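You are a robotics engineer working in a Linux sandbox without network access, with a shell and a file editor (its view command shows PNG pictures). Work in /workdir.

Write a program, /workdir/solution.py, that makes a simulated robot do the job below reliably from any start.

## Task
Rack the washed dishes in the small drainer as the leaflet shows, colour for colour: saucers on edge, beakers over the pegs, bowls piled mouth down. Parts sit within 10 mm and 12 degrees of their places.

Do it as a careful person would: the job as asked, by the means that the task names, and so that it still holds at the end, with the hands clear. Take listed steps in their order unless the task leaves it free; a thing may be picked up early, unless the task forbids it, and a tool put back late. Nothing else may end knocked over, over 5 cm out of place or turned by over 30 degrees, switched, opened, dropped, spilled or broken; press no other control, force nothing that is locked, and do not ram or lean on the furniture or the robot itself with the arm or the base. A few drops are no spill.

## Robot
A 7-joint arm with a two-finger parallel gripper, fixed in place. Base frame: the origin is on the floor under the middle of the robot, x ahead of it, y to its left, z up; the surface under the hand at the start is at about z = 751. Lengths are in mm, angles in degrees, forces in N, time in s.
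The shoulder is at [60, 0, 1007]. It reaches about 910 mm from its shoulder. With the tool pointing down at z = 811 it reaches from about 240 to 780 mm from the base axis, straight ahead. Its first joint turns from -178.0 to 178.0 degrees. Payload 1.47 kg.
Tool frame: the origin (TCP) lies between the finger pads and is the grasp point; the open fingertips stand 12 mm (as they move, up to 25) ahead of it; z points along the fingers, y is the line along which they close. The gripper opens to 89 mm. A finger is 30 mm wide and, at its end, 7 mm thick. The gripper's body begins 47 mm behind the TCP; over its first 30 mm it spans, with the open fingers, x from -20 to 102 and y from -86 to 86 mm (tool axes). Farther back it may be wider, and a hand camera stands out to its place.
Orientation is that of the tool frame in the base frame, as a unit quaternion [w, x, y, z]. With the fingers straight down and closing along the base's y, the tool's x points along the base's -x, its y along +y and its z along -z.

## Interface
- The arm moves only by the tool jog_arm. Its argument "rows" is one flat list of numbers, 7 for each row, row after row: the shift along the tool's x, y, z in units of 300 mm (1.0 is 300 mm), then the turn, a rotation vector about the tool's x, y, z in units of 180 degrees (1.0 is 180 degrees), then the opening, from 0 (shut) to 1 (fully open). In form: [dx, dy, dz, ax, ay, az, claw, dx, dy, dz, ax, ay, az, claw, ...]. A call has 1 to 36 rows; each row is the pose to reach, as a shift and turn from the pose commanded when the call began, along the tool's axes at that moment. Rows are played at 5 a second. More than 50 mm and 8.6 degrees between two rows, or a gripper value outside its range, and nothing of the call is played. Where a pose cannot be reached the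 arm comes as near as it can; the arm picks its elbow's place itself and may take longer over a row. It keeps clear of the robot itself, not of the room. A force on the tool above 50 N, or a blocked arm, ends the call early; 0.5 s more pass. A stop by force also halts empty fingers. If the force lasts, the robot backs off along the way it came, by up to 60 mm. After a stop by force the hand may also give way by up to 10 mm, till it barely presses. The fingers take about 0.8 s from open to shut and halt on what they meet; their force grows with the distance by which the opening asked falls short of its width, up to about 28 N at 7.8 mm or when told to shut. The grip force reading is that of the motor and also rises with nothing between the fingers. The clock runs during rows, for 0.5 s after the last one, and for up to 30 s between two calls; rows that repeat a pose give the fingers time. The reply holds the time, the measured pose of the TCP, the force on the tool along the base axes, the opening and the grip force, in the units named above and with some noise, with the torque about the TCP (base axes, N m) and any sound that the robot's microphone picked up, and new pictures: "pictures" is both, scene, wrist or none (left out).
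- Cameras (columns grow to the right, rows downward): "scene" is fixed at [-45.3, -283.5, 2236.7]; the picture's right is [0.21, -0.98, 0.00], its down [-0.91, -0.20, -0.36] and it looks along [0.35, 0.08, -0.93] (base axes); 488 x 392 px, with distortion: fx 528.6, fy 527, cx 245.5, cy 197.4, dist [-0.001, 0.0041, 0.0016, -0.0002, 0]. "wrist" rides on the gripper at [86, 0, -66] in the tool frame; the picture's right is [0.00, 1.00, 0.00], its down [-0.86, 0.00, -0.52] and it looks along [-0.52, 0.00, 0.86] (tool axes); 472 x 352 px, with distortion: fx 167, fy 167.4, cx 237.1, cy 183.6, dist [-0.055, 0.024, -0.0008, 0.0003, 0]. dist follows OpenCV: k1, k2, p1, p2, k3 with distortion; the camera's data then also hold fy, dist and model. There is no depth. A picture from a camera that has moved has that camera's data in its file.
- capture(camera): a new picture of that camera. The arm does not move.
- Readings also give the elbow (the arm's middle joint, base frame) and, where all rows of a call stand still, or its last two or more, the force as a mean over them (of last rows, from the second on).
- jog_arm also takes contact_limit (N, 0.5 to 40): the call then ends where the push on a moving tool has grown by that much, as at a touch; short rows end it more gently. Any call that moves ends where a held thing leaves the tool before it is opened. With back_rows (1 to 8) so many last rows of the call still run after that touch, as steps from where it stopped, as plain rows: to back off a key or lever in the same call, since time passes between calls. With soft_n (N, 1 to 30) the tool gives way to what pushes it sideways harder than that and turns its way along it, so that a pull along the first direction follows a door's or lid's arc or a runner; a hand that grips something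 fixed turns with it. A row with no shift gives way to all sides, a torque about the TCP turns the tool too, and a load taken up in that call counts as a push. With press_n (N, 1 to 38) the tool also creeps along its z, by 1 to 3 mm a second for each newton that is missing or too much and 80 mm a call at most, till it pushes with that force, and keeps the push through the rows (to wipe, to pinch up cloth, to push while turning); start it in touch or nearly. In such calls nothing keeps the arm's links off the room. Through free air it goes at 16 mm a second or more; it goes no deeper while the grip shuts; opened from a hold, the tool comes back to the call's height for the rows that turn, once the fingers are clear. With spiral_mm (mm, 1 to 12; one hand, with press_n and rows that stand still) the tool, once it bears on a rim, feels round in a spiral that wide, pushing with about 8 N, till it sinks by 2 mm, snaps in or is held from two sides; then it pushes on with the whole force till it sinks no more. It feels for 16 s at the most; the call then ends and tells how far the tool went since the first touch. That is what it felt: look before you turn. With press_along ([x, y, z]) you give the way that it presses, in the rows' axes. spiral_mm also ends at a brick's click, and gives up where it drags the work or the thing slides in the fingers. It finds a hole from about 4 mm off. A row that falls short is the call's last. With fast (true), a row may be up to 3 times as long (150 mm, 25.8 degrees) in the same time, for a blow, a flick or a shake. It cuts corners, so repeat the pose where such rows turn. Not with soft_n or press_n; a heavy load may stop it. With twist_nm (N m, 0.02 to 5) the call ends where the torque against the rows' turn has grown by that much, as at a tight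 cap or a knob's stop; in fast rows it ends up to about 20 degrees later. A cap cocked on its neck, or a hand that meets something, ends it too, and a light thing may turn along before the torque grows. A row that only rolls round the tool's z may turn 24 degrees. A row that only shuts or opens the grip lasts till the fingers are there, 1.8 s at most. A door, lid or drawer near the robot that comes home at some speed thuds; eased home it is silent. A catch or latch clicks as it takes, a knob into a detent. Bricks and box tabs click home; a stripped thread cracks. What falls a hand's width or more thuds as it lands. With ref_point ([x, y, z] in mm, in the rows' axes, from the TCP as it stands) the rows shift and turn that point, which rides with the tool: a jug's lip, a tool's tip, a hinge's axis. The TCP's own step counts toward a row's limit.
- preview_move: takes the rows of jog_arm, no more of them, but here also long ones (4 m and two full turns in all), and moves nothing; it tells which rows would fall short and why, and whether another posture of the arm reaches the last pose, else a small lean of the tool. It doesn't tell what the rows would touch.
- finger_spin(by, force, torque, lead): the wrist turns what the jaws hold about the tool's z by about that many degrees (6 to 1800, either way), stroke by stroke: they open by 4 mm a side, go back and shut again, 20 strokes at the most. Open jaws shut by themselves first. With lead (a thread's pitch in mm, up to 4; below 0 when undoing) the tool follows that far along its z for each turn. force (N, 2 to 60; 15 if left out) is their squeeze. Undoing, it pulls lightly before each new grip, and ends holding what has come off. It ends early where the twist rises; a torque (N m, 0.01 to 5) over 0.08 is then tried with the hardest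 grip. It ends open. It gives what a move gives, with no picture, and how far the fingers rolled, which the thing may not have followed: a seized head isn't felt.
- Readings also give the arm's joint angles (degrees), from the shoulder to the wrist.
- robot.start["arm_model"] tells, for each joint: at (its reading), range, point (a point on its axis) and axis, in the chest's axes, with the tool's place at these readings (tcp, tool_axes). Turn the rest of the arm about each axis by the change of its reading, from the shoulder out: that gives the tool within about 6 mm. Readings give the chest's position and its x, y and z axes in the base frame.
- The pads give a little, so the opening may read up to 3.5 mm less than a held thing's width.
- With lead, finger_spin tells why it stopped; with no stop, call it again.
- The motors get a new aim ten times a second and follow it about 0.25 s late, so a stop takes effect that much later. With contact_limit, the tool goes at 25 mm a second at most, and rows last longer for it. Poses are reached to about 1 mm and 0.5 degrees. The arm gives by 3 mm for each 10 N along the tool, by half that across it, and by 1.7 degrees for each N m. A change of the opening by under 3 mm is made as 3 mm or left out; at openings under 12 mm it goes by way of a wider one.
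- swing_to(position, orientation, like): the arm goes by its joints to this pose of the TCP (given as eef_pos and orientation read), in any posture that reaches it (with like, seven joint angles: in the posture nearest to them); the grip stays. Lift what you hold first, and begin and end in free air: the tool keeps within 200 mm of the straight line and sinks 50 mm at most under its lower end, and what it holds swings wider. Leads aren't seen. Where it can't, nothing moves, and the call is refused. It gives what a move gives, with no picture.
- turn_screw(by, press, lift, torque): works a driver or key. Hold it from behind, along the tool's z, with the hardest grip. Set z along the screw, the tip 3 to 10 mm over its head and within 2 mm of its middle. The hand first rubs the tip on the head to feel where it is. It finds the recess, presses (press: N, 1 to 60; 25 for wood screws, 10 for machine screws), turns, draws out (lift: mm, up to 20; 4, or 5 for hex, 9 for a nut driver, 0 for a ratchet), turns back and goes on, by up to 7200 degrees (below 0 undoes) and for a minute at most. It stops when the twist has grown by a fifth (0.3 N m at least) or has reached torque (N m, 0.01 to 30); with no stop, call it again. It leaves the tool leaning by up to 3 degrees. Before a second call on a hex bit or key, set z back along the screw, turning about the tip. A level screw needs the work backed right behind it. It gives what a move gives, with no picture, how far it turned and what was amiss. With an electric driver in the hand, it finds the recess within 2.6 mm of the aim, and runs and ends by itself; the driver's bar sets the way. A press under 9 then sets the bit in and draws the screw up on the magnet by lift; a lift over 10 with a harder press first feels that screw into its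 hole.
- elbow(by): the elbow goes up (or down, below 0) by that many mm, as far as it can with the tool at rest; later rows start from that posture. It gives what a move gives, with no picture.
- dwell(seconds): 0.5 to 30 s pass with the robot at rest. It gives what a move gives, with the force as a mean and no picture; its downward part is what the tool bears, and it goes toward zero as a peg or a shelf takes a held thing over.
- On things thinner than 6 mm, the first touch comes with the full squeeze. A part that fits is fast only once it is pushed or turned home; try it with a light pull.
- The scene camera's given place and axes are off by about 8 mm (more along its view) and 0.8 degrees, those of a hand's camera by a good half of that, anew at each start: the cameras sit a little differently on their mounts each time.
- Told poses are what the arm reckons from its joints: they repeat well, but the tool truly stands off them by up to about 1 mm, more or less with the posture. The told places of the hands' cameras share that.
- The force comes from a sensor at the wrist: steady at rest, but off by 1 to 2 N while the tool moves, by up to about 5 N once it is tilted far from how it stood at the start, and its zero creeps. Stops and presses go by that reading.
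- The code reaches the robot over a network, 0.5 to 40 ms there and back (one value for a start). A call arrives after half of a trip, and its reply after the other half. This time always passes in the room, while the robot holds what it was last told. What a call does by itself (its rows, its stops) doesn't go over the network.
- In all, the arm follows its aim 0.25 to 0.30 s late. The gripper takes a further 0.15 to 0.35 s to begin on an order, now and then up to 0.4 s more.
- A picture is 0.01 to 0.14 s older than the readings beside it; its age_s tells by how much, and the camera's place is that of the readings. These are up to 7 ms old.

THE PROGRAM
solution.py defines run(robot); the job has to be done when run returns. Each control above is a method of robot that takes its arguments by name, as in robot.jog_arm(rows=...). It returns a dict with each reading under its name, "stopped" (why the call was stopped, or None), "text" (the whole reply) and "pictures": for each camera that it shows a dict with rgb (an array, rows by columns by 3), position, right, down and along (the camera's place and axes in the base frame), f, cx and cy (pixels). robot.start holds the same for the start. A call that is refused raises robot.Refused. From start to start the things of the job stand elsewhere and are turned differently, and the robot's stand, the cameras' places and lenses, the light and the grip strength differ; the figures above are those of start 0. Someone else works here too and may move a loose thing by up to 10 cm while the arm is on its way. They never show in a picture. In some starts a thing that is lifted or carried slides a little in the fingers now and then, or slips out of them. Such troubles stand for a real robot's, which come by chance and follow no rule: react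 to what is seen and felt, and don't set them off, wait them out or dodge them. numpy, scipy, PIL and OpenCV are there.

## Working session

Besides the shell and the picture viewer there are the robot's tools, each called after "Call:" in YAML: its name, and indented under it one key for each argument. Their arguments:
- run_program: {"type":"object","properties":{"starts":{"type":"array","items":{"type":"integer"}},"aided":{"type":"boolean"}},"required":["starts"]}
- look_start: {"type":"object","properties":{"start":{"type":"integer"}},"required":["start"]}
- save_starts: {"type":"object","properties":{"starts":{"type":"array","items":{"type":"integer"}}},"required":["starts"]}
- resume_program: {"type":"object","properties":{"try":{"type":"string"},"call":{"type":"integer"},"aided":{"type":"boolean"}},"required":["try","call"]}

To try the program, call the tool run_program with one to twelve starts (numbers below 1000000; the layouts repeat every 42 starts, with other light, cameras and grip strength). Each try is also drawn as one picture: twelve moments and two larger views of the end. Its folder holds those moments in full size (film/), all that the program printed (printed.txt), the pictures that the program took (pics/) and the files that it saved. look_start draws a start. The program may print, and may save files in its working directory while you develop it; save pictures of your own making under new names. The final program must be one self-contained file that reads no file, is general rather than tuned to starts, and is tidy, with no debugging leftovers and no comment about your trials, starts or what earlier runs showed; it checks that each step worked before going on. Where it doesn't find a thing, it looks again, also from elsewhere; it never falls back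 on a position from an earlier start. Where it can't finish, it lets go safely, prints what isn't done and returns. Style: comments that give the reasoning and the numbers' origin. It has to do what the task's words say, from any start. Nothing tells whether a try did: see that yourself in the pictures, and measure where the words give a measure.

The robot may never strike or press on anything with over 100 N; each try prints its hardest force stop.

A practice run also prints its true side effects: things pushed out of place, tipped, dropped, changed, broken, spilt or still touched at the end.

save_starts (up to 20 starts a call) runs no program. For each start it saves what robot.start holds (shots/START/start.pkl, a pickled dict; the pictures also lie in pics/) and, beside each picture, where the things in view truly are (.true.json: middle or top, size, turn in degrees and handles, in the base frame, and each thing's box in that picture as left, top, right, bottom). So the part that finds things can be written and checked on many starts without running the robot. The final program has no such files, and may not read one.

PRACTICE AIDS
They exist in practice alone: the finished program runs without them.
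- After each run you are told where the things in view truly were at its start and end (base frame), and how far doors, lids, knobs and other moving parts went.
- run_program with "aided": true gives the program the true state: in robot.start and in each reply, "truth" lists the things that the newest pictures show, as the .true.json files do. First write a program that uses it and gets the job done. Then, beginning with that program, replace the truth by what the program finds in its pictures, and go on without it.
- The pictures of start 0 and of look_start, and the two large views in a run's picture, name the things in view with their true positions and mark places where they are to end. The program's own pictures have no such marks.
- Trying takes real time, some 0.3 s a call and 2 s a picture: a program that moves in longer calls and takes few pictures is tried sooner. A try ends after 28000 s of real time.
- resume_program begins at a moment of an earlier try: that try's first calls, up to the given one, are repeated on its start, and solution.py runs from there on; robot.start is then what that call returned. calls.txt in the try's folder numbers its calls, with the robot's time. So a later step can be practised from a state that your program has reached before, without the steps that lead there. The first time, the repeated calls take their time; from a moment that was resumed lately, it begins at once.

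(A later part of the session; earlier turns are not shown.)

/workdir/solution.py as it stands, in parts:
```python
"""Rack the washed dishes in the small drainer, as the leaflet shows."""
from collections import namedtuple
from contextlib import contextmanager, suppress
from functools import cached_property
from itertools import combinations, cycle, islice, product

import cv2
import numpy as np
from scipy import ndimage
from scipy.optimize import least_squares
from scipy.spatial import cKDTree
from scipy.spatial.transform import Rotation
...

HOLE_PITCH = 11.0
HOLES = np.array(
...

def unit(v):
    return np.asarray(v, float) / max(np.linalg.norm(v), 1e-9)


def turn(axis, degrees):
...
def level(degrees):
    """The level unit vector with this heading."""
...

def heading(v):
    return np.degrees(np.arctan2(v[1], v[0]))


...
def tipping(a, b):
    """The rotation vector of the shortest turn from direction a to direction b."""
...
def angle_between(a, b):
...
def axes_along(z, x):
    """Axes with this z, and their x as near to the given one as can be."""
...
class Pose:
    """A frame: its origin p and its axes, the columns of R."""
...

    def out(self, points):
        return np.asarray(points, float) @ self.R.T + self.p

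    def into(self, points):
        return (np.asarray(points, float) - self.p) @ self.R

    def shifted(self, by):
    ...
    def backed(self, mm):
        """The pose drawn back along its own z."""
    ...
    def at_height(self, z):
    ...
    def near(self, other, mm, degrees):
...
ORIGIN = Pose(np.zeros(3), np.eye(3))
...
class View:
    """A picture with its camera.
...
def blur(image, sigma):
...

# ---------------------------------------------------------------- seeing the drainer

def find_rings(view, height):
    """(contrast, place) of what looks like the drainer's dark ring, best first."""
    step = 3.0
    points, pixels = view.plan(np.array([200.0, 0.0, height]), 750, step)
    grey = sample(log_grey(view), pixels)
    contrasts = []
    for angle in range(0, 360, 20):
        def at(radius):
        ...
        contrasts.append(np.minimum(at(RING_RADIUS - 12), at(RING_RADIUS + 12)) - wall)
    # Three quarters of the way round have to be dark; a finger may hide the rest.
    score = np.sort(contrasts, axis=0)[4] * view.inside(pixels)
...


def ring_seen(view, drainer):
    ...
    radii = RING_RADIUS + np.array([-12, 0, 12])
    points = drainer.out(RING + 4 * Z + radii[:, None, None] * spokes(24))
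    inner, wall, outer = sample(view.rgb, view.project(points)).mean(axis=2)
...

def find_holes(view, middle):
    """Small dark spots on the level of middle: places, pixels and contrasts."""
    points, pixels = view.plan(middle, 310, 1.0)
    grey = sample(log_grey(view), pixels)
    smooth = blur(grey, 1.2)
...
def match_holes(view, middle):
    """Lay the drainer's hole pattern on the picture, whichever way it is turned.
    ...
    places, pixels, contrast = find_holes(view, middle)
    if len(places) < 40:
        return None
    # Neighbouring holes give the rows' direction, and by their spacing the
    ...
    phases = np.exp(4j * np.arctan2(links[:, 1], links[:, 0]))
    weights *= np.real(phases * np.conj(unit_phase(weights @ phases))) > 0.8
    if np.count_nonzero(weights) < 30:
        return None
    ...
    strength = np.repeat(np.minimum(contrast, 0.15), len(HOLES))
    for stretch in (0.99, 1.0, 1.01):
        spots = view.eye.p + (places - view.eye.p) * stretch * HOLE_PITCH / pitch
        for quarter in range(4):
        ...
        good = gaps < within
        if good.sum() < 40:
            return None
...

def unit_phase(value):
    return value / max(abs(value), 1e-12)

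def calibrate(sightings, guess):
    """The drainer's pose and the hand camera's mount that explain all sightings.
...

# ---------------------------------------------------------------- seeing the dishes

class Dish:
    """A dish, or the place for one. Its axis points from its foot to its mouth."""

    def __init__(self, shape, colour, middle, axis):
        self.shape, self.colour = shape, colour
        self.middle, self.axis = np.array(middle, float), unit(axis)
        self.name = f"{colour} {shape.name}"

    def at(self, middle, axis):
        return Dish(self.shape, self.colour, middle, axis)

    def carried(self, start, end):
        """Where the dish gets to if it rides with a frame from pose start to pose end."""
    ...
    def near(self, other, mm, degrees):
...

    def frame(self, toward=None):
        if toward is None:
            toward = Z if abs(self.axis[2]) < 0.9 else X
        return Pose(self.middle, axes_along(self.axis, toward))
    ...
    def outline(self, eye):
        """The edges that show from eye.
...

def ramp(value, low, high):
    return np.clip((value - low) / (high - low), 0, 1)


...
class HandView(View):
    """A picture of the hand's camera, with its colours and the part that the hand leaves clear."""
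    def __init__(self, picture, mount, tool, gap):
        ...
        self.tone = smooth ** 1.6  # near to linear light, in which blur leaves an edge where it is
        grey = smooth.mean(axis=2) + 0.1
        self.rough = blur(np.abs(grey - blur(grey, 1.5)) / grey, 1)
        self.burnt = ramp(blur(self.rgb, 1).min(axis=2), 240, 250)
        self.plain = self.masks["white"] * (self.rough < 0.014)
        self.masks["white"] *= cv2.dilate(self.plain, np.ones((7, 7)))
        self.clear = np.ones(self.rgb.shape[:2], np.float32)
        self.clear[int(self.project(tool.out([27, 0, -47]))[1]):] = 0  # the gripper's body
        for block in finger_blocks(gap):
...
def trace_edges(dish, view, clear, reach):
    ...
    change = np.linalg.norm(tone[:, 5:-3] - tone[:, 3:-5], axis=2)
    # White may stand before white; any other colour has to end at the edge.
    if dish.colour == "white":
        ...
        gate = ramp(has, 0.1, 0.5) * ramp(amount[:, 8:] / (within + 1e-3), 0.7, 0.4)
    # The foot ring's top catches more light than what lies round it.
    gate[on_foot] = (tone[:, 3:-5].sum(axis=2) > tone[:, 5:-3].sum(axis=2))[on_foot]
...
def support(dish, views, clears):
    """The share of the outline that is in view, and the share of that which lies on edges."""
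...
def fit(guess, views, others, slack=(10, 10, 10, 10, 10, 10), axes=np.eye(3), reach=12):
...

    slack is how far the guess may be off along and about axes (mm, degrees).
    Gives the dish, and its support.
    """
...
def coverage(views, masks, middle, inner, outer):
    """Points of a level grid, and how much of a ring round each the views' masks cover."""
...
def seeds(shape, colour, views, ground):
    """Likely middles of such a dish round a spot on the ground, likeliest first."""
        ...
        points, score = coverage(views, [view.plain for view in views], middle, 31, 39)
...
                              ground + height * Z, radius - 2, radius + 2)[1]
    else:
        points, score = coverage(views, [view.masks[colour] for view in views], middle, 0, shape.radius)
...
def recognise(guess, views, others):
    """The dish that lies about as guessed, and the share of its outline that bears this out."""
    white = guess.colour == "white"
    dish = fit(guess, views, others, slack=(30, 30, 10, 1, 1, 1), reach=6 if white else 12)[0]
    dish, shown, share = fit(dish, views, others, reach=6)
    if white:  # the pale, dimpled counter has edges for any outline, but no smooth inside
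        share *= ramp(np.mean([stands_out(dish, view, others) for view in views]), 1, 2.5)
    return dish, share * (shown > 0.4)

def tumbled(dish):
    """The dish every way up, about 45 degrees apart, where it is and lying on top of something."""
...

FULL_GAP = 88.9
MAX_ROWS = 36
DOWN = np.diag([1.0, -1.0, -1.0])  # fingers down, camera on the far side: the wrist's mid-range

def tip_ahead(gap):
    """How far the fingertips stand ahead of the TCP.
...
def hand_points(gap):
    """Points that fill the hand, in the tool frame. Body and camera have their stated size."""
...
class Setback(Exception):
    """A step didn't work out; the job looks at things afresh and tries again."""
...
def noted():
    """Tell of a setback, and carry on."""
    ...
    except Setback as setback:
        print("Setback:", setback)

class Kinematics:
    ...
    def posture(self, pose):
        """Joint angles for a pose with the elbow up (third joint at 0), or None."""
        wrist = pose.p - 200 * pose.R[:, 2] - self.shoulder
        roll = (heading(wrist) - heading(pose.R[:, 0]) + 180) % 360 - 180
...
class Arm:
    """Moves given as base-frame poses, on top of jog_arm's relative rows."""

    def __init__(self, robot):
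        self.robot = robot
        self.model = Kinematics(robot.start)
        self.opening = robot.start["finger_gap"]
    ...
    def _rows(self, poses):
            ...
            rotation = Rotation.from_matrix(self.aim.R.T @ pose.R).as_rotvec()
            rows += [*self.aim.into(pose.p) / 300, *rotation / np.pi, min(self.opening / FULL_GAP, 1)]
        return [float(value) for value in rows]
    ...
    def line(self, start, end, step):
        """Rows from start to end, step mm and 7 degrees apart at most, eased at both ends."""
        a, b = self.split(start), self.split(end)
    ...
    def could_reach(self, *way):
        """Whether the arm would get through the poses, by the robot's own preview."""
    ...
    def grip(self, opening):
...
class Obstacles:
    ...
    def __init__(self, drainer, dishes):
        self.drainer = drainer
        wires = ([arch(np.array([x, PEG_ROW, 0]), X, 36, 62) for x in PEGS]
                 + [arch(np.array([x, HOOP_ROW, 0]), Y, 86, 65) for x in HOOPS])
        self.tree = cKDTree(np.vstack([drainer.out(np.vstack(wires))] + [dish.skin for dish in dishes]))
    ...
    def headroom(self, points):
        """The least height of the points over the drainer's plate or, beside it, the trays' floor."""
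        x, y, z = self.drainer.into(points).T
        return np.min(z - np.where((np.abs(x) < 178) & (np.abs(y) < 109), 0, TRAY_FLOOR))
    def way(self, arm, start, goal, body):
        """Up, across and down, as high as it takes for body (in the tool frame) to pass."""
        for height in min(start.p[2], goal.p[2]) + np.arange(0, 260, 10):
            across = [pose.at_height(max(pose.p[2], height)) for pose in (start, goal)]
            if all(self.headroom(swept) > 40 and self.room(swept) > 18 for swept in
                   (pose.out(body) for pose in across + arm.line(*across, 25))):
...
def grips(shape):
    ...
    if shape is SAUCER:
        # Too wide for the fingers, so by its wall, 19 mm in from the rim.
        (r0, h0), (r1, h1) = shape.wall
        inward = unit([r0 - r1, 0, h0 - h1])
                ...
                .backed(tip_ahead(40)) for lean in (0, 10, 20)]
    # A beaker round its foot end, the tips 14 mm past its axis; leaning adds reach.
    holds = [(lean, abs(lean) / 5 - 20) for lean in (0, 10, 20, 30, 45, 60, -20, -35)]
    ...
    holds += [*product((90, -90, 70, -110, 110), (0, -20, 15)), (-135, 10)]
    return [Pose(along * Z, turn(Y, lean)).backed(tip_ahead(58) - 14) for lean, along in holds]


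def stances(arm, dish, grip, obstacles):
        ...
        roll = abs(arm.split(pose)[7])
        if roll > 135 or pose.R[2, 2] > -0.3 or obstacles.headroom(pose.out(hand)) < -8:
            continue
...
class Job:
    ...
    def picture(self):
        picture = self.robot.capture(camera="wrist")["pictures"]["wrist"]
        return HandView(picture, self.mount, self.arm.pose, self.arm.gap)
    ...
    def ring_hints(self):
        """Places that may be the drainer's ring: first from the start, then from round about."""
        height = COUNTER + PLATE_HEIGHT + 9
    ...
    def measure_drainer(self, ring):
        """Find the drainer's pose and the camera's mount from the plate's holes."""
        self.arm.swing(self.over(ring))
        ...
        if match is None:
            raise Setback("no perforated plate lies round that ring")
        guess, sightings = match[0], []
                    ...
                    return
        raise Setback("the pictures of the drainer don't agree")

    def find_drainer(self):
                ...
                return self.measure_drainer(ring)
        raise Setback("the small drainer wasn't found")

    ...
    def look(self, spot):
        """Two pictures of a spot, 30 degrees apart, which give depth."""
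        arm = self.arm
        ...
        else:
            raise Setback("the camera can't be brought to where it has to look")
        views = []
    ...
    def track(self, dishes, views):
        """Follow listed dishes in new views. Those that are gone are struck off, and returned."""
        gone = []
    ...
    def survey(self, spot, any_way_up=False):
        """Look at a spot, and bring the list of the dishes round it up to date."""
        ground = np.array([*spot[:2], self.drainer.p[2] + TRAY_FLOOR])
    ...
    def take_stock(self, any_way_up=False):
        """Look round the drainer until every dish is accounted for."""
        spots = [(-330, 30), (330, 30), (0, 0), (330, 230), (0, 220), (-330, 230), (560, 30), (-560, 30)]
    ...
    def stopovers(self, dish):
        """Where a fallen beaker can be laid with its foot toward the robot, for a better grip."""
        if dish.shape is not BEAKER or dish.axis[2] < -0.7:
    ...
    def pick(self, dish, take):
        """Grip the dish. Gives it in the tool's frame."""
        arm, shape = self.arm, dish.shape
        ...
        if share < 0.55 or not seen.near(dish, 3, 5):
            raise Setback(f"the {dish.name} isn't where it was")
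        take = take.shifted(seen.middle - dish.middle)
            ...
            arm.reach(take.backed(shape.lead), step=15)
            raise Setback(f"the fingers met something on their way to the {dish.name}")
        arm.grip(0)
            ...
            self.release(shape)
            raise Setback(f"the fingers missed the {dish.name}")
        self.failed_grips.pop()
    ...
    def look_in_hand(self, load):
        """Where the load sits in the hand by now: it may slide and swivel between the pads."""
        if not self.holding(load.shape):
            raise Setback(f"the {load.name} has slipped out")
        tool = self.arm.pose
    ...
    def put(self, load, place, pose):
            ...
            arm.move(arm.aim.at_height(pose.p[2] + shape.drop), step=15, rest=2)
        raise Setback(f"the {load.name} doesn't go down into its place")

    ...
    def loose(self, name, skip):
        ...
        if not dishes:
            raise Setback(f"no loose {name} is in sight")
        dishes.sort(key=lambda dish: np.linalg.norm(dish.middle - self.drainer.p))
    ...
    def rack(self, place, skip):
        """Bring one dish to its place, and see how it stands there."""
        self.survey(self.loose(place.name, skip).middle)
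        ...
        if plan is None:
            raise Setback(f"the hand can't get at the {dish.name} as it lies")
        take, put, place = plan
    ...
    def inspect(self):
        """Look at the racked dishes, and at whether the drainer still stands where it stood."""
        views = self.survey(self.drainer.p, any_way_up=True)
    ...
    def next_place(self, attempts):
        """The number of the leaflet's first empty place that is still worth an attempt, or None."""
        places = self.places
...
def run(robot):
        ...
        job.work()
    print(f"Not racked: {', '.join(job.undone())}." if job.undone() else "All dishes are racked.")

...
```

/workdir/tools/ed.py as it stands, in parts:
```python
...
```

```bash
cd /workdir && cp -r src /workdir/v/src_before_tidy && python - <<'E'
import sys,re;sys.path.insert(0,'/workdir/tools')
from ed import *
between(P0,'"""Rack the washed','from collections','''"""Rack the washed dishes in the small drainer, as the leaflet shows.

The drainer is found by its dark ring and measured by the holes in its plate,
which also calibrate the hand's camera. Dishes are measured by laying their
outlines on two pictures. Each one is looked at again just before the grip, in
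the hand, and after it has been set down by touch. Whatever has been moved, has
slipped or sits badly is looked for afresh and racked again.

Lengths are in mm, angles in degrees and forces in N.
"""
''')
between(P0,'HOLE_PITCH = 11.0','\n\ndef unit','''# The drainer's build, triangulated from close pictures. Its frame has the origin in the
# middle of the plate's top, x from the hoops toward the ring, and y toward the pegs.
PLATE_HALF = (175, 106)
PLATE_HEIGHT = 24  # over the counter
TRAY_FLOOR = 4 - PLATE_HEIGHT  # the trays stand on the same counter, and are 4 thick
HOLE_PITCH = 11.0
HOLES = np.array(
    [(-154.8 + HOLE_PITCH * i, -1.9 + HOLE_PITCH * j, 0) for i in range(29) for j in range(9)]
    + [(26.2 + HOLE_PITCH * i, -84.9 + HOLE_PITCH * j, 0) for i in range(13) for j in range(6)])
RING, RING_RADIUS, RING_HEIGHT = np.array([92.0, -54.0, 0.0]), 33, 9
PEGS, PEG_ROW, PEG_WIDTH, PEG_HEIGHT = (-129, -43, 43, 129), 56, 36, 62
HOOPS, HOOP_ROW, HOOP_WIDTH, HOOP_HEIGHT = (-152, -114, -76, -38, 0), -58, 86, 65

# The dishes' sizes, from their outlines in such pictures, and what follows for the hand.
Shape = namedtuple("Shape", [
    "name", "radius", "height",
    "wall",       # (radius, height from the middle) of the conical wall at its foot and mouth
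    "foot_ring",  # its inner and outer radius, if there is one
    "resting",    # whether the mouth is up (1) or down (-1) on the tray
    "opening",    # the fingers' gap round it: just wide enough, as neighbours stand close
    "held",       # the gaps at which the fingers have it, by its width where it is gripped
    "lead",       # the straight run that takes the fingers onto it and off it
    "drop"])      # the height over its place at which it clears peg, pile or hoops
BEAKER = Shape("beaker", 34, 78, wall=((25.6, -37.5), (33.7, 39)), foot_ring=(),
               resting=-1, opening=76, held=(50, 68), lead=50, drop=80)
BOWL = Shape("bowl", 46, 48, wall=((28.2, -13.8), (45.9, 23)), foot_ring=(16.5, 21),
             resting=-1, opening=54, held=(34, 43), lead=30, drop=50)
SAUCER = Shape("saucer", 58, 25, wall=((36, -12.5), (58.3, 10.8)), foot_ring=(),
               resting=1, opening=14, held=(1.5, 9), lead=35, drop=95)

# The leaflet's steps in their order: shape, colour, middle and the way that the mouth faces.
# Piled bowls nest 13 apart. Saucers stand midway between two hoops, hollow toward the
# bowls, and sink into the plate's 72 wide well till their middles are 45.5 over it.
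LEAFLET = ([(BEAKER, "blue", (x, PEG_ROW, BEAKER.height / 2), -Z) for x in PEGS]
           + [(BOWL, colour, RING + (23 + 13 * k) * Z, -Z)
              for k, colour in enumerate(("white", "red", "yellow"))]
           + [(SAUCER, colour, (x + 19, HOOP_ROW, 45.5), X)
              for x, colour in zip(HOOPS, ("orange", "green", "orange", "green"))])
IN_PLACE = (8, 10)  # the task's 10 mm and 12 degrees, less what a measurement may be off
COUNTER = 751  # its stated height, good enough to look for the ring; the plate gives the true one
''')
sub(P0,'''def heading(v):
''','''def heading(v):
    """The direction of a vector as seen from above."""
''')
sub(P0,'''    def out(self, points):
''','''    def out(self, points):
        """From this frame's coordinates to those outside it."""
''')
sub(P0,'''    def into(self, points):
''','''    def into(self, points):
        """From the coordinates outside this frame to its own."""
''')

# ---- cameras and drainer
sub(P1,'''    step = 3.0
    points, pixels = view.plan(np.array([200.0, 0.0, height]), 750, step)
''','''    step = 3.0
    points, pixels = view.plan(np.array([200.0, 0.0, height]), 750, step)  # all within reach
''')
between(P1,'    contrasts = []\n','    # Three quarters','''
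    def at(radius, angle):
        by = np.round(level(angle) * radius / step).astype(int)
        return np.roll(grey, (-by[1], -by[0]), (0, 1))

    # 12 mm from the ring is four pixels of the scene camera: bright plate, clear of any blur.
    contrasts = [np.minimum(at(RING_RADIUS - 12, angle), at(RING_RADIUS + 12, angle))
                 - np.minimum.reduce([at(RING_RADIUS + d, angle) for d in (-step, 0, step)])
                 for angle in range(0, 360, 20)]
''')
sub(P1,'RING + 4 * Z + radii','RING + RING_HEIGHT / 2 * Z + radii')
sub(P1,'''view.plan(middle, 310, 1.0)
''','''view.plan(middle, 310, 1.0)  # from the ring to the plate's far corner
''')
sub(P1,'''    if len(places) < 40:
        return None''','''    if len(places) < ENOUGH_HOLES:
        return None''')
sub(P1,'good.sum() < 40','good.sum() < ENOUGH_HOLES')
sub(P1,'''seeing the drainer

''','''seeing the drainer

ENOUGH_HOLES = 40  # an eighth of them: more than fall on the pattern by chance


''')
sub(P1,'''    weights *= np.real(phases * np.conj(unit_phase(weights @ phases))) > 0.8
''','''    weights *= np.cos(np.angle(phases) - np.angle(weights @ phases)) > 0.8
''')
between(P1,'def unit_phase','def calibrate','')
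sub(P1,'''    for stretch in (0.99, 1.0, 1.01):
''','''    for stretch in (0.99, 1.0, 1.01):  # the median spacing is good to a hundredth
''')

# ---- dishes
sub(P2,'''seeing the dishes

''','''seeing the dishes

# The dishes' hues as the cameras show them, (middle, spread); the spread allows for colour
# casts and sunlight. Where two overlap, the shapes tell the dishes apart.
HUES = {"red": (0, 20), "orange": (16, 22), "yellow": (50, 18), "green": (80, 25), "blue": (220, 25)}
SEARCH = 260  # how far round the spot looked at the hand's camera shows dishes well
# Of a true outline 0.7 or more lies on edges, of a chance fit 0.5 at the most.
BORNE_OUT = 0.55
IN_VIEW = 0.4  # with less of its outline in view, a dish can't be judged


''')
sub(P2,'''    def at(self, middle, axis):
''','''    def at(self, middle, axis):
        """The same dish elsewhere."""
''')
sub(P2,'''    def frame(self, toward=None):
''','''    def frame(self, toward=None):
        """A frame in its middle, with z along its axis."""
''')
sub(P2,'''def ramp(value, low, high):
''','''def ramp(value, low, high):
    """A soft threshold: 0 at low, 1 at high."""
''')
between(P2,'        grey = smooth.mean','        self.clear = np.ones','''        grey = smooth.mean(axis=2) + 0.1
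        self.rough = blur(np.abs(grey - blur(grey, 1.5)) / grey, 1)
        self.burnt = ramp(blur(self.rgb, 1).min(axis=2), 240, 250)
        # Counter and plate are whitish too, but rougher than the picture's grain.
        self.plain = self.masks["white"] * (self.rough < GRAIN)
        self.masks["white"] *= cv2.dilate(self.plain, np.ones((7, 7)))
''')
sub(P2,'''IN_VIEW = 0.4''','''GRAIN = 0.014  # a smooth glaze varies by no more than this share of its brightness
IN_VIEW = 0.4''')
between(P2,'    # White may stand before white','    # The foot ring','''    # Samples are half a pixel apart: [:-8] lies 2 pixels inside a candidate, [8:] as far outside.
    if dish.colour == "white":  # white may stand before white
        gate = own[:, :-8].copy()
    else:
        # Any other colour has to fall off there. Gloss greys the last pixels before the
        # edge, so look 3 more inward; a shadow keeps the dish's tint, but is much darker.
        amount = own * np.ptp(tone, axis=2)
        within, has = (ndimage.maximum_filter1d(values, 7, origin=3, mode="nearest")[:, :-8]
                       for values in (amount, own))
        gate = ramp(has, 0.1, 0.5) * ramp(amount[:, 8:] / (within + 1e-3), 0.7, 0.4)
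''')
sub(P2,'''    slack is how far the guess may be off along and about axes (mm, degrees).
    Gives the dish, and its support.''','''    slack is how far the guess may be off along and about axes (mm, degrees); the search
    for edges narrows from reach pixels to 2. Gives the dish, and its support.''')
sub(P2,'''        for radius, height in ((np.mean(shape.foot_ring), shape.height), (shape.radius, 0)):
            score *= coverage(views, [np.maximum(ramp(view.rough, 0.002, 0.014), 0.3 * view.burnt) for view in views],
                              ground + height * Z, radius - 2, radius + 2)[1]
''','''        edges = [np.maximum(ramp(view.rough, GRAIN / 7, GRAIN), 0.3 * view.burnt) for view in views]
        for radius, height in ((np.mean(shape.foot_ring), shape.height), (shape.radius, 0)):
            score *= coverage(views, edges, ground + height * Z, radius - 2, radius + 2)[1]
''')
sub(P2,'share * (shown > 0.4)','share * (shown > IN_VIEW)')
sub(P2,'''    white = guess.colour == "white"
''','''    white = guess.colour == "white"
    # First it may only slide, so that a rough guess doesn't tilt toward stray edges.
''')

# ---- arm
sub(P3,'''FULL_GAP = 88.9
MAX_ROWS = 36
''','''FULL_GAP, MAX_ROWS, ROW_UNIT = 88.9, 36, 300  # from the interface's description
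''')
sub(P3,'self.aim.into(pose.p) / 300,','self.aim.into(pose.p) / ROW_UNIT,')
sub(P3,'''        wrist = pose.p - 200''','''        # Damped Newton steps from a half-bent arm that faces the wrist; 300 mm count as a radian.
        wrist = pose.p - 200''')
sub(P3,'''    """Moves given as base-frame poses, on top of jog_arm's relative rows."""
''','''    """Moves given as base-frame poses, on top of jog_arm's relative rows.

    pose and gap are as read; aim and opening are as commanded.
    """
''')
sub(P3,'''        """Rows from start to end, step mm and 7 degrees apart at most, eased at both ends."""''','''        """Rows from start to end, eased at both ends so that a load isn't jerked.

        They are step mm and 7 degrees apart at most, within jog_arm's 50 and 8.6.
        """''')

# ---- planning
sub(P4,'X, 36, 62)','X, PEG_WIDTH, PEG_HEIGHT)');sub(P4,'Y, 86, 65)','Y, HOOP_WIDTH, HOOP_HEIGHT)')
between(P4,'        x, y, z = self.drainer.into','\n    def way','''        local = self.drainer.into(points)
        over_plate = np.all(np.abs(local[:, :2]) < np.add(PLATE_HALF, 3), axis=1)
        return np.min(local[:, 2] - np.where(over_plate, 0, TRAY_FLOOR))
''')
sub(P4,'''        """Up, across and down, as high as it takes for body (in the tool frame) to pass."""''','''        """Up, across and down, as high as it takes for body (in the tool frame) to pass.

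        The margins cover the trays' 13 mm rims and a load that slides in the fingers.
        """''')
sub(P4,'''        # Too wide for the fingers, so by its wall, 19 mm in from the rim.
''','''        # Too wide for the fingers, so by its wall, whose middle lies 3.5 mm inside the
        # outline. With the tips 19 mm in from the rim, the lower one just clears the tray.
''')
sub(P4,'''    # A beaker round its foot end, the tips 14 mm past its axis; leaning adds reach.''','''    # A beaker round its narrow end, 20 mm from its middle; leaning adds reach.''')
sub(P4,'''    return [Pose(along * Z, turn(Y, lean)).backed(tip_ahead(58) - 14) for lean, along in holds]
''','''    # The tips pass that point by 14 mm; by 8 where it lies, to stay over the tray's rim.
    return [Pose(along * Z, turn(Y, lean)).backed(tip_ahead(58) - (14 if abs(lean) < 45 else 8))
            for lean, along in holds]
''')
sub(P4,'''        if roll > 135 or''','''        # The wrist keeps 45 degrees of its roll for the way, and the fingers point downward.
        # The hand's blocks are generous, so their corners may dip 8 mm into the ground.
        if roll > 135 or''')
E
cat > src/p5_job.py <<'E'


# ---------------------------------------------------------------- the job

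TOUCH = 4  # twice what the force reading is off by while the tool moves
ATTEMPTS = 6  # at one place, before the job goes on without it
# Where to look for dishes, in the drainer's frame: a patchwork of the camera's field of
# view. It begins beside the drainer, where washed things would be put.
LOOKOUTS = [(-330, 30), (330, 30), (0, 0), (330, 230), (0, 220), (-330, 230), (560, 30), (-560, 30)]
BACK_OF_COUNTER = 300  # what lies farther behind the drainer belongs to the big rack


class Job:
    def __init__(self, robot):
        self.robot = robot
        self.arm = Arm(robot)
        self.mount = np.zeros(6)  # of the hand's camera, see View
        self.drainer = None
        self.dishes = []  # as last seen, racked or not; without the one in the hand
        self.failed_grips = []
        self.vacated = []  # spots on the trays from which dishes were taken
        # Each search is made from a little aside, so that glare doesn't hide a dish twice.
        self.asides = cycle([0 * X, 50 * X, -50 * Y, -50 * X, 30 * Y])

    # ------------------------------------------------------------ getting about

    def over(self, spot, lean=0, side=0):
        """The hand pointing at a spot from 250 mm, which is well over all dishes."""
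        bearing = turn(Z, heading(spot - self.arm.model.shoulder))
        return Pose(spot, bearing @ turn(X, side) @ turn(Y, -lean) @ DOWN).backed(250)

    def way(self, start, goal, dishes, load=None):
        """A clear way for the hand and its load, which is a dish in the tool's frame."""
        body = hand_points(load.shape.opening if load else max(self.arm.gap, self.arm.opening))
        if load:
            body = np.vstack([body, load.skin])
        return Obstacles(self.drainer, dishes).way(self.arm, start, goal, body)

    def travel(self, goal, load=None):
        # Two rows of rest cover the arm's lag and a picture's age.
        self.arm.move(*self.way(self.arm.aim, goal, self.dishes, load), rest=2)

    def picture(self):
        picture = self.robot.capture(camera="wrist")["pictures"]["wrist"]
        return HandView(picture, self.mount, self.arm.pose, self.arm.gap)

    def look(self, spot):
        """Two pictures of a spot, 30 degrees apart, which give depth."""
        arm = self.arm
        options = []
        # A lean of 15 puts the camera straight over the spot; the joints may ask for another.
        for aside, lean in product((0, -15, 15, -30, 30), (15, 0, 30, 45)):
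            pair = sorted((self.over(spot, lean, aside + side) for side in (-15, 15)),
                          key=lambda pose: np.linalg.norm(pose.p - arm.aim.p))
            spare = min(map(arm.model.spare, pair))
            if spare > 8:
                options.append((min(spare, 25) - (abs(aside) + abs(lean - 15)) / 3, pair))
        for _, pair in sorted(options, key=lambda option: -option[0]):
            if arm.could_reach(*self.way(arm.aim, pair[0], self.dishes), pair[1]):
                break
        else:
            raise Setback("the camera can't be brought to where it has to look")
        views = []
        for pose in pair:
            self.travel(pose)
            views.append(self.picture())
            arm.straighten()
        return views

    def withdraw(self):
        """Rise clear of everything, and take up a fresh posture over the drainer."""
        home = self.over(self.drainer.p)
        self.arm.reach(self.arm.aim.at_height(home.p[2]), step=25)
        if self.arm.pose.p[2] > home.p[2] - 60:  # a swing may sink by 50 mm
            self.arm.swing(home)

    # ------------------------------------------------------------ finding the drainer

    def ring_hints(self):
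        """Places that may be the drainer's ring: first from the start, then from round about."""
        height = COUNTER + PLATE_HEIGHT + RING_HEIGHT
        views = [View(picture) for picture in self.robot.start["pictures"].values()]
        for bearing in (None, 0, 55, 110, -55, -110):
            if bearing is not None:
                with noted():
                    self.arm.swing(self.over(500 * level(bearing) + height * Z, lean=15))
                views = [self.picture(), View(self.robot.capture(camera="scene")["pictures"]["scene"])]
            rings = [ring for view in views for ring in find_rings(view, height)]
            for contrast, place in sorted(rings, key=lambda ring: -ring[0])[:2]:
                if contrast > 0.3:  # black on steel, even when blurred
                    yield place

    def measure_drainer(self, ring):
        """Find the drainer's pose and the camera's mount from the plate's holes."""
        self.arm.swing(self.over(ring))
        self.arm.move(self.over(ring).shifted(-70 * Z), rest=1)  # near enough to make out holes
        match = match_holes(self.picture(), ring)
        if match is None:
            raise Setback("no perforated plate lies round that ring")
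        guess, sightings = match[0], []
        stand = guess.out([20, -10, 165 if self.dishes else 125])  # 60 mm over saucers, or hoops
        # Rolling the hand tells the mount's error from the drainer's place; tilting does
        # the same for their heights.
        for z, x in ((-Z, Y), (0.4 * Y - Z, Y), (-Z, X + 0.3 * Y), (-0.45 * X - Z, Y),
                     (0.45 * X - Z, Y), (-Z, 0.3 * Y - X)):
            if self.arm.reach(Pose(stand, guess.R @ axes_along(z, x)), rest=1):
                view = self.picture()
                match = match_holes(view, guess.out(RING))
                if match and match[0].near(guess, 40, 10):
                    sightings.append((view, *match[1:]))
        # One sighting may be a row of holes off; the others then have to agree without it.
        for chosen in [sightings, *combinations(sightings, max(len(sightings) - 1, 0))]:
            if len(chosen) >= 3:
                drainer, mount, miss = calibrate(chosen, guess)
                if miss < 0.5:
                    self.drainer, self.mount = drainer, mount
                    return
        raise Setback("the pictures of the drainer don't agree")

    def find_drainer(self):
        for ring in self.ring_hints():
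            with noted():
                self.measure_drainer(ring)
                return
        raise Setback("the small drainer wasn't found")

    # ------------------------------------------------------------ keeping track of the dishes

    @property
    def places(self):
        return [Dish(shape, colour, self.drainer.out(middle), self.drainer.R @ axis)
                for shape, colour, middle, axis in LEAFLET]

    def others(self, dish):
        return [other for other in self.dishes if other is not dish]

    def missing(self, name):
        """Whether the leaflet shows more such dishes than are on the list."""
        return sum(p.name == name for p in self.places) > sum(d.name == name for d in self.dishes)

    def unlisted(self, dish, within):
        return not any(dish.near(other, within, np.inf) for other in self.dishes)

    def filled(self, place):
        return any(dish.near(place, *IN_PLACE) for dish in self.dishes)

    def loose(self, name, skip):
        """Such a dish that is out of place: the nearest to the drainer, after skipping some."""
        places = self.places
        dishes = [dish for dish in self.dishes
                  if dish.name == name and not any(dish.near(place, *IN_PLACE) for place in places)]
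        if not dishes:
            raise Setback(f"no loose {name} is in sight")
        dishes.sort(key=lambda dish: np.linalg.norm(dish.middle - self.drainer.p))
        return dishes[skip % len(dishes)]

    def settled(self, dish):
        """A dish that is flat on a tray within a measurement's error stands exactly so."""
        height = self.drainer.p[2] + TRAY_FLOOR + dish.shape.height / 2
        flat = dish.at([*dish.middle[:2], height], dish.shape.resting * Z)
        return flat if dish.near(flat, 5, 5) else dish

    def track(self, dishes, views):
        """Follow listed dishes in new views. Those that are gone are struck off, and returned."""
        gone = []
        for dish in dishes:
            self.dishes = self.others(dish)
            seen, shown, share = fit(dish, views, self.dishes, slack=(5,) * 6, reach=5)
            if shown < IN_VIEW:  # what is hidden stays as it was last seen
                self.dishes.append(dish)
            elif share > BORNE_OUT:
                self.dishes.append(self.settled(seen))
            else:
                gone.append(dish)
        return gone

    def adopt(self, guesses, views, least=BORNE_OUT + 0.05):
        """List what the views bear out of these guesses. Among many, chance fits better."""
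        finds = [recognise(guess, views, self.dishes) for guess in guesses if self.unlisted(guess, 40)]
        ground = Obstacles(self.drainer, [])
        for dish, share in sorted(finds, key=lambda find: -find[1]):
            if (share > least and self.missing(dish.name) and self.unlisted(dish, 40)
                    and self.drainer.into(dish.middle)[1] < BACK_OF_COUNTER
                    and ground.headroom(dish.skin) > -16):  # a saucer sinks 13 mm into the well
                self.dishes.append(self.settled(dish))

    def survey(self, spot, any_way_up=False):
        """Look at a spot, and bring the list of the dishes round it up to date."""
        ground = np.array([*spot[:2], self.drainer.p[2] + TRAY_FLOOR])
        views = self.look(ground + 20 * Z)
        nearby = [dish for dish in self.dishes if np.linalg.norm(dish.middle - ground) < SEARCH - 40]
        gone = self.track(nearby, views)
        for name, kind in {place.name: place for place in reversed(self.places)}.items():
            # A bowl may only seem gone because the next one, just found, has dropped onto it.
            self.track([dish for dish in gone if dish.name == name], views)
            if not self.missing(name):
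                continue
            guesses = [kind.at(middle, kind.shape.resting * Z)
                       for middle in seeds(kind.shape, kind.colour, views, ground)]
            if any_way_up:
                self.adopt(guesses, views, least=0.8)  # beyond doubt, which spares the long search
                likeliest = [guess for guess in guesses if self.unlisted(guess, 60)][:3]
                guesses += [lying for guess in likeliest for lying in tumbled(guess)]
            if self.missing(name):
                self.adopt(guesses, views)
        return views

    def take_stock(self, any_way_up=False):
        """Look round the drainer until every dish is accounted for."""
        aside = next(self.asides)
        for spot in LOOKOUTS:
            if len(self.dishes) < len(LEAFLET):
                with noted():
                    self.survey(self.drainer.out([*spot, 0] + aside), any_way_up)

    def inspect(self):
        """Look at the racked dishes, and at whether the drainer still stands where it stood."""
        views = self.survey(self.drainer.p, any_way_up=True)
        ring = self.drainer.out(RING)
        covered = any(np.linalg.norm(dish.middle - ring) < 70 for dish in self.dishes)
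        if not covered and max(ring_seen(view, self.drainer) for view in views) < IN_VIEW:
            self.measure_drainer(ring)
            self.take_stock(any_way_up=True)

    # ------------------------------------------------------------ moving one dish

    def plan(self, dish, places):
        """The first plan that hasn't failed before and that the arm can follow, or None."""
        shape, others = dish.shape, self.others(dish)
        fresh = (plan for plan in plans(self.arm, dish, places, Obstacles(self.drainer, others))
                 if not any(plan[0].near(failed, 40, 25) for failed in self.failed_grips))
        for take, put, place in islice(fresh, 30):
            there = self.way(self.arm.aim, take.backed(shape.lead), self.dishes)
            back = self.way(take, put.shifted(shape.drop * Z), others, dish.carried(take, ORIGIN))
            if self.arm.could_reach(*there, take, *back, put):
                return take, put, place
        return None

    def stopovers(self, dish):
        """Where a fallen beaker can be laid with its foot toward the robot, for a better grip."""
        if dish.shape is not BEAKER or angle_between(dish.axis, -Z) < 45:
            return []
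        obstacles = Obstacles(self.drainer, self.others(dish))
        # On its side, its middle is 30 mm up and its axis rises by the wall's taper.
        lying = [dish.at(spot + 30 * Z, level(heading(spot - self.arm.model.shoulder) + aside) + 0.1 * Z)
                 for aside in (0, -40, 40, -80, 80) for spot in self.vacated[-3:]]
        return [place for place in lying if obstacles.room(place.skin) > 8 and not dish.near(place, 30, 30)]

    def holding(self, shape):
        return shape.held[0] < self.arm.gap < shape.held[1]

    def pick(self, dish, take):
        """Grip the dish. Gives it in the tool's frame."""
        arm, shape = self.arm, dish.shape
        arm.opening = shape.opening
        self.travel(take.backed(shape.lead))
        # It may have been moved meanwhile, or still be moving. One picture gives no depth,
        # so it only confirms the place, or shifts it by what two measurements can differ.
        seen, _, share = fit(dish, [self.picture()], self.others(dish),
                             slack=(5, 5, 0.3, 0.3, 0.3, 0.3), reach=6)
        if share < BORNE_OUT or not seen.near(dish, 4, 5):
            raise Setback(f"the {dish.name} isn't where it was")
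        take = take.shifted(seen.middle - dish.middle)
        arm.reach(take.backed(shape.lead), take, contact_limit=TOUCH + 1)
        if np.linalg.norm(arm.pose.p - take.p) > 5:
            self.failed_grips.append(take)
            arm.reach(take.backed(shape.lead), step=15)
            raise Setback(f"the fingers met something on their way to the {dish.name}")
        arm.grip(0)
        if not self.holding(shape):
            self.failed_grips.append(take)
            self.release(shape)
            raise Setback(f"the fingers missed the {dish.name}")
        self.dishes = self.others(dish)
        if self.settled(dish) is not dish:
            self.vacated.append(dish.middle - shape.height / 2 * Z)
        return seen.carried(arm.pose, ORIGIN)

    def release(self, shape):
        """Open the fingers, and draw them slowly off the way they came."""
        self.arm.grip(shape.opening)
        self.arm.reach(self.arm.aim.backed(shape.lead), step=15)

    def look_in_hand(self, load):
        """Where the load sits in the hand by now: it may slide and swivel between the pads."""
        if not self.holding(load.shape):
            raise Setback(f"the {load.name} has slipped out")
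        tool = self.arm.pose
        seen, _, share = fit(load.carried(ORIGIN, tool), [self.picture()], [],
                             slack=(4, 2, 6, 2, 6, 2), axes=tool.R, reach=16)
        # The fingers vouch that it is there, so less of its outline will do.
        return seen.carried(tool, ORIGIN) if share > BORNE_OUT - 0.1 else load

    def put(self, load, place, pose):
        """Lower the load into its place until it bears, and let go of it if it sits right."""
        arm, shape = self.arm, load.shape
        # A saucer comes to rest with its foot against the hoop, 2 mm from the slot's middle.
        target = place.middle - (2 * place.axis if shape is SAUCER else 0)
        self.travel(pose.shifted(shape.drop * Z), load)
        for _ in range(3):
            load = self.look_in_hand(load)
            R = Rotation.from_rotvec(tipping(pose.R @ load.axis, place.axis)).as_matrix() @ pose.R
            pose = Pose(target - R @ load.middle, R)
            arm.move(pose.shifted((shape.drop - 10) * Z))
            arm.reach(pose.shifted(-IN_PLACE[0] * Z), contact_limit=TOUCH)
            load = self.look_in_hand(load)
            dish = load.carried(ORIGIN, arm.pose)
            if dish.near(place, *IN_PLACE):
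                # The arm gives 0.3 mm a newton: 5 N more seat it, so that it doesn't swing when freed.
                arm.reach(arm.aim.shifted(-1.5 * Z))
                self.release(shape)
                self.dishes.append(dish)
                return
            arm.move(arm.aim.at_height(pose.p[2] + shape.drop), step=15, rest=2)
        raise Setback(f"the {load.name} doesn't go down into its place")

    def put_back(self, load, take):
        """Set the load down where it came from or, if the way is barred, on what is under it."""
        with noted():
            self.travel(take.shifted(load.shape.drop * Z), load)
        self.arm.reach(self.arm.aim.at_height(take.p[2] - IN_PLACE[0]), contact_limit=TOUCH)
        self.release(load.shape)

    def rack(self, place, skip):
        """Bring one dish to its place, and see how it stands there."""
        self.survey(self.loose(place.name, skip).middle)
        dish = self.loose(place.name, skip)
        # The beakers are all alike, so any free peg will do.
        pegs = [other for other in self.places if other.shape is BEAKER and not self.filled(other)]
        plan = (self.plan(dish, pegs if dish.shape is BEAKER else [place])
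                or self.plan(dish, self.stopovers(dish)))
        if plan is None:
            self.failed_grips.clear()  # with none other left, they are worth a second try
            raise Setback(f"the hand can't get at the {dish.name} as it lies")
        take, put, place = plan
        load = self.pick(dish, take)
        try:
            self.put(load, place, put)
        except Setback:
            self.arm.grip(0)
            if self.arm.gap > SAUCER.held[0]:  # something is still between the fingers
                self.put_back(load, take)
            raise
        self.failed_grips.clear()
        self.inspect()

    # ------------------------------------------------------------ all of them

    def next_place(self, attempts):
        """The number of the leaflet's first empty place that is still worth an attempt, or None."""
        places = self.places
        for number, place in enumerate(places):
            beneath = [other for other in places[:number] if other.shape is place.shape is BOWL]
            if attempts[number] < ATTEMPTS and not self.filled(place) and all(map(self.filled, beneath)):
                return number
        return None

    def recover(self):
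        """See how things stand after a setback: under the hand, in the drainer, and round about."""
        with noted():
            self.survey(self.arm.pose.p, any_way_up=True)
        with noted():
            self.withdraw()
        with noted():
            self.inspect()
        self.take_stock(any_way_up=True)

    def undone(self):
        if self.drainer is None:
            return ["every dish"]
        return [place.name for place in self.places if not self.filled(place)]

    def work(self):
        self.find_drainer()
        self.take_stock()
        attempts, fewest_left = [0] * len(LEAFLET), len(LEAFLET)
        while (number := self.next_place(attempts)) is not None:
            try:
                # After two attempts with one dish, its like gets a turn.
                self.rack(self.places[number], skip=attempts[number] // 2)
            except Setback as setback:
                print("Setback:", setback)
                self.recover()
            attempts[number] += 1
            if len(self.undone()) < fewest_left:
                # One dish fewer may have freed another that was hemmed in.
                fewest_left = len(self.undone())
                attempts = [min(count, ATTEMPTS - 2) for count in attempts]
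        self.withdraw()


def run(robot):
    job = Job(robot)
    with noted():
        job.work()
    undone = job.undone()
    print(f"Not racked: {', '.join(undone)}." if undone else "All dishes are racked.")
E
cat >> tools/spy.py <<'E'
import sys as _sys
_fit=fit
def fit(guess,views,others,**k):
    r=_fit(guess,views,others,**k);f=_sys._getframe(1);who=f.f_code.co_name;seen,shown,share=r
    if who=='track' and share<.7 and shown>.4: dbg('track',guess.name,_fmt(f.f_locals['self'],seen),round(shown,2),round(share,2))
    if who=='pick': dbg('hover',(seen.middle-guess.middle).round(1),round(shown,2),round(share,2))
    if who=='look_in_hand': dbg('in hand',((seen.middle-guess.middle)@k['axes']).round(1),(np.degrees(tipping(guess.axis,seen.axis))@k['axes']).round(1),round(shown,2),round(share,2))
    return r
def _fmt(job,d): return job.drainer.into(d.middle).round(1).tolist(),(d.axis@job.drainer.R).round(2).tolist()
_settled=Job.settled
def _s(self,d):
    f=_sys._getframe(1)
    if f.f_code.co_name=='adopt': dbg('found',d.name,_fmt(self,d),round(f.f_locals['share'],2))
    return _settled(self,d)
Job.settled=_s
_cal=calibrate
def calibrate(s,g):
    r=_cal(s,g);dbg('cal',len(s),round(r[2],2));_pk.dump((r[0].p,r[0].R,r[1]),open('cal.pkl','wb'));return r
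_rs=ring_seen
def ring_seen(v,d):
    r=_rs(v,d)
    if _sys._getframe(1).f_code.co_name!='match_holes': dbg('ring',round(r,2))
    return r
E
cat src/p*.py > /tmp/final.py; python -m pyflakes /tmp/final.py 2>&1 | head; awk 'length>110' /tmp/final.py; wc -l /tmp/final.py; cat src/p*.py tools/spy.py > solution.py; python -c "import solution"
```

```text
python3.13: No module named pyflakes
1330 /tmp/final.py
```

```bash
cd /workdir && ls && wc -l src/*.py solution.py && cat tools/spy.py && cat tools/rep.py
```

```text
pics
runs
shots
solution.py
src
start0
tools
v
   143 src/p0_head.py
   195 src/p1_view.py
   265 src/p2_dish.py
   226 src/p3_arm.py
   104 src/p4_plan.py
   397 src/p5_job.py
  1382 solution.py
  2712 total


# ---- development wrapper
import pickle as _pk
class _Spy:
    def __init__(s,robot):
        s._r=robot;s.start=robot.start;s.Refused=robot.Refused;s.log=[dict(robot.start,name='0',call='start')];s.n=0;s.f=open('trace.txt','w')
    def __getattr__(s,k):
        f=getattr(s._r,k)
        def g(**kw):
            r=f(**kw);s.n+=1
            s.log.append(dict(r,name=str(s.n),call=k,kw=kw))
            if 'eef_pos' in r:
                ex=[l for l in r['text'].split('\n') if l.split(':')[0] not in ('time_s','eef_pos','orientation','contact_force','moment','finger_gap','finger_force','joint angles','elbow','chest position','chest axes') and not l.startswith('joints allow') and 'mean' not in l]
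                print(s.n,k[:5],len(kw.get('rows',[]))//7,'t',r['time_s'],r['eef_pos'],'F',r['contact_force'],'gap',r['finger_gap'],r['finger_force'],'J',[int(j) for j in r['joint angles']],(r['stopped'] or '').replace('the force on the tool changed by as much as was asked; the commanded pose now lies on the row\'s line, as far along as the tool got','TOUCH'),*[e for e in ex if not r['stopped'] or r['stopped'] not in e],file=s.f,flush=True)
            else: print(s.n,k,kw.get('camera') or r['text'][-150:],file=s.f,flush=True)
            return r
        return g
_run=run
_print=print
def run(robot):
    global SPY,print
    SPY=_Spy(robot)
    def print(*a,**k):
        if 'file' not in k: _print('   #',*a,file=SPY.f,flush=True)
        _print(*a,**k)
    try: _run(SPY)
    finally: _pk.dump(SPY.log,open('log.pkl','wb'))
def dbg(*a): _print('   .',*a,file=SPY.f,flush=True)
import sys as _sys
_fit=fit
def fit(guess,views,others,**k):
    r=_fit(guess,views,others,**k);f=_sys._getframe(1);who=f.f_code.co_name;seen,shown,share=r
    if who=='track' and share<.7 and shown>.4: dbg('track',guess.name,_fmt(f.f_locals['self'],seen),round(shown,2),round(share,2))
    if who=='pick': dbg('hover',(seen.middle-guess.middle).round(1),round(shown,2),round(share,2))
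    if who=='look_in_hand': dbg('in hand',((seen.middle-guess.middle)@k['axes']).round(1),(np.degrees(tipping(guess.axis,seen.axis))@k['axes']).round(1),round(shown,2),round(share,2))
    return r
def _fmt(job,d): return job.drainer.into(d.middle).round(1).tolist(),(d.axis@job.drainer.R).round(2).tolist()
_settled=Job.settled
def _s(self,d):
    f=_sys._getframe(1)
    if f.f_code.co_name=='adopt': dbg('found',d.name,_fmt(self,d),round(f.f_locals['share'],2))
    return _settled(self,d)
Job.settled=_s
_cal=calibrate
def calibrate(s,g):
    r=_cal(s,g);dbg('cal',len(s),round(r[2],2));_pk.dump((r[0].p,r[0].R,r[1]),open('cal.pkl','wb'));return r
_rs=ring_seen
def ring_seen(v,d):
    r=_rs(v,d)
    if _sys._getframe(1).f_code.co_name!='match_holes': dbg('ring',round(r,2))
    return r
import sys,re
from lib import *
# short report of aided runs: end errors by truth, odd lines of the trace
for run in sorted(sum([glob.glob(f'/workdir/runs/{a}*') for a in sys.argv[1:]],[]),key=os.path.getmtime):
    L=pickle.load(open(run+'/log.pkl','rb'));D=Pose(*pickle.load(open(run+'/cal.pkl','rb'))[:2]);o=[]
    T=[r for r in L if r['call']=='capture'][-1].get('truth') or []
    for sh,c,m,ax in LEAFLET:
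        c=[t for t in T if tname(t)==f'{c} {sh.name}']
        if not c: o.append('?');continue
        t=min(c,key=lambda t:np.linalg.norm(D.into(t['centre'])-m));o.append(f"{np.linalg.norm(D.into(t['centre'])-m):.0f}/{abs(t['tilt']-(90 if sh is SAUCER else 180))}")
    J=np.array([r['joint angles'] for r in L[2:] if 'joint angles' in r]);e=min(r['elbow'][2] for r in L[1:] if 'elbow' in r)
    print(os.path.basename(run),' '.join(o),'| elbow',round(e),'swings',sum(r['call']=='swing_to' for r in L),'noway',open(run+'/trace.txt').read().count('no way'),'t',[r['time_s'] for r in L if 'time_s' in r][-1])
    n=0
    for l in open(run+'/trace.txt'):
        if l[0]!=' ': n=l.split()[0]
        f=[float(x) for x in re.findall(r'-?\d+\.?\d*',l)];l=l.strip()
        if (l.startswith('# Set') or l.startswith('. track') and .3<f[-1]<.6 or l.startswith('. cal') and (f[0]<6 or f[1]>.25) or l.startswith('. ring') and max(f)<.7 or l.startswith('. found') and (f[-1]<.7 or int(n)>40) or l.startswith('. hover') and f[-1]>.3 and (f[-1]<.65 or np.hypot(*f[:2])>2)
            or l.startswith('. in hand') and (f[-1]<.55 or max(map(abs,f[:6]))>6) or l.startswith('. touch') and abs(f[2])>3): print('    ',n,l[:110])
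```

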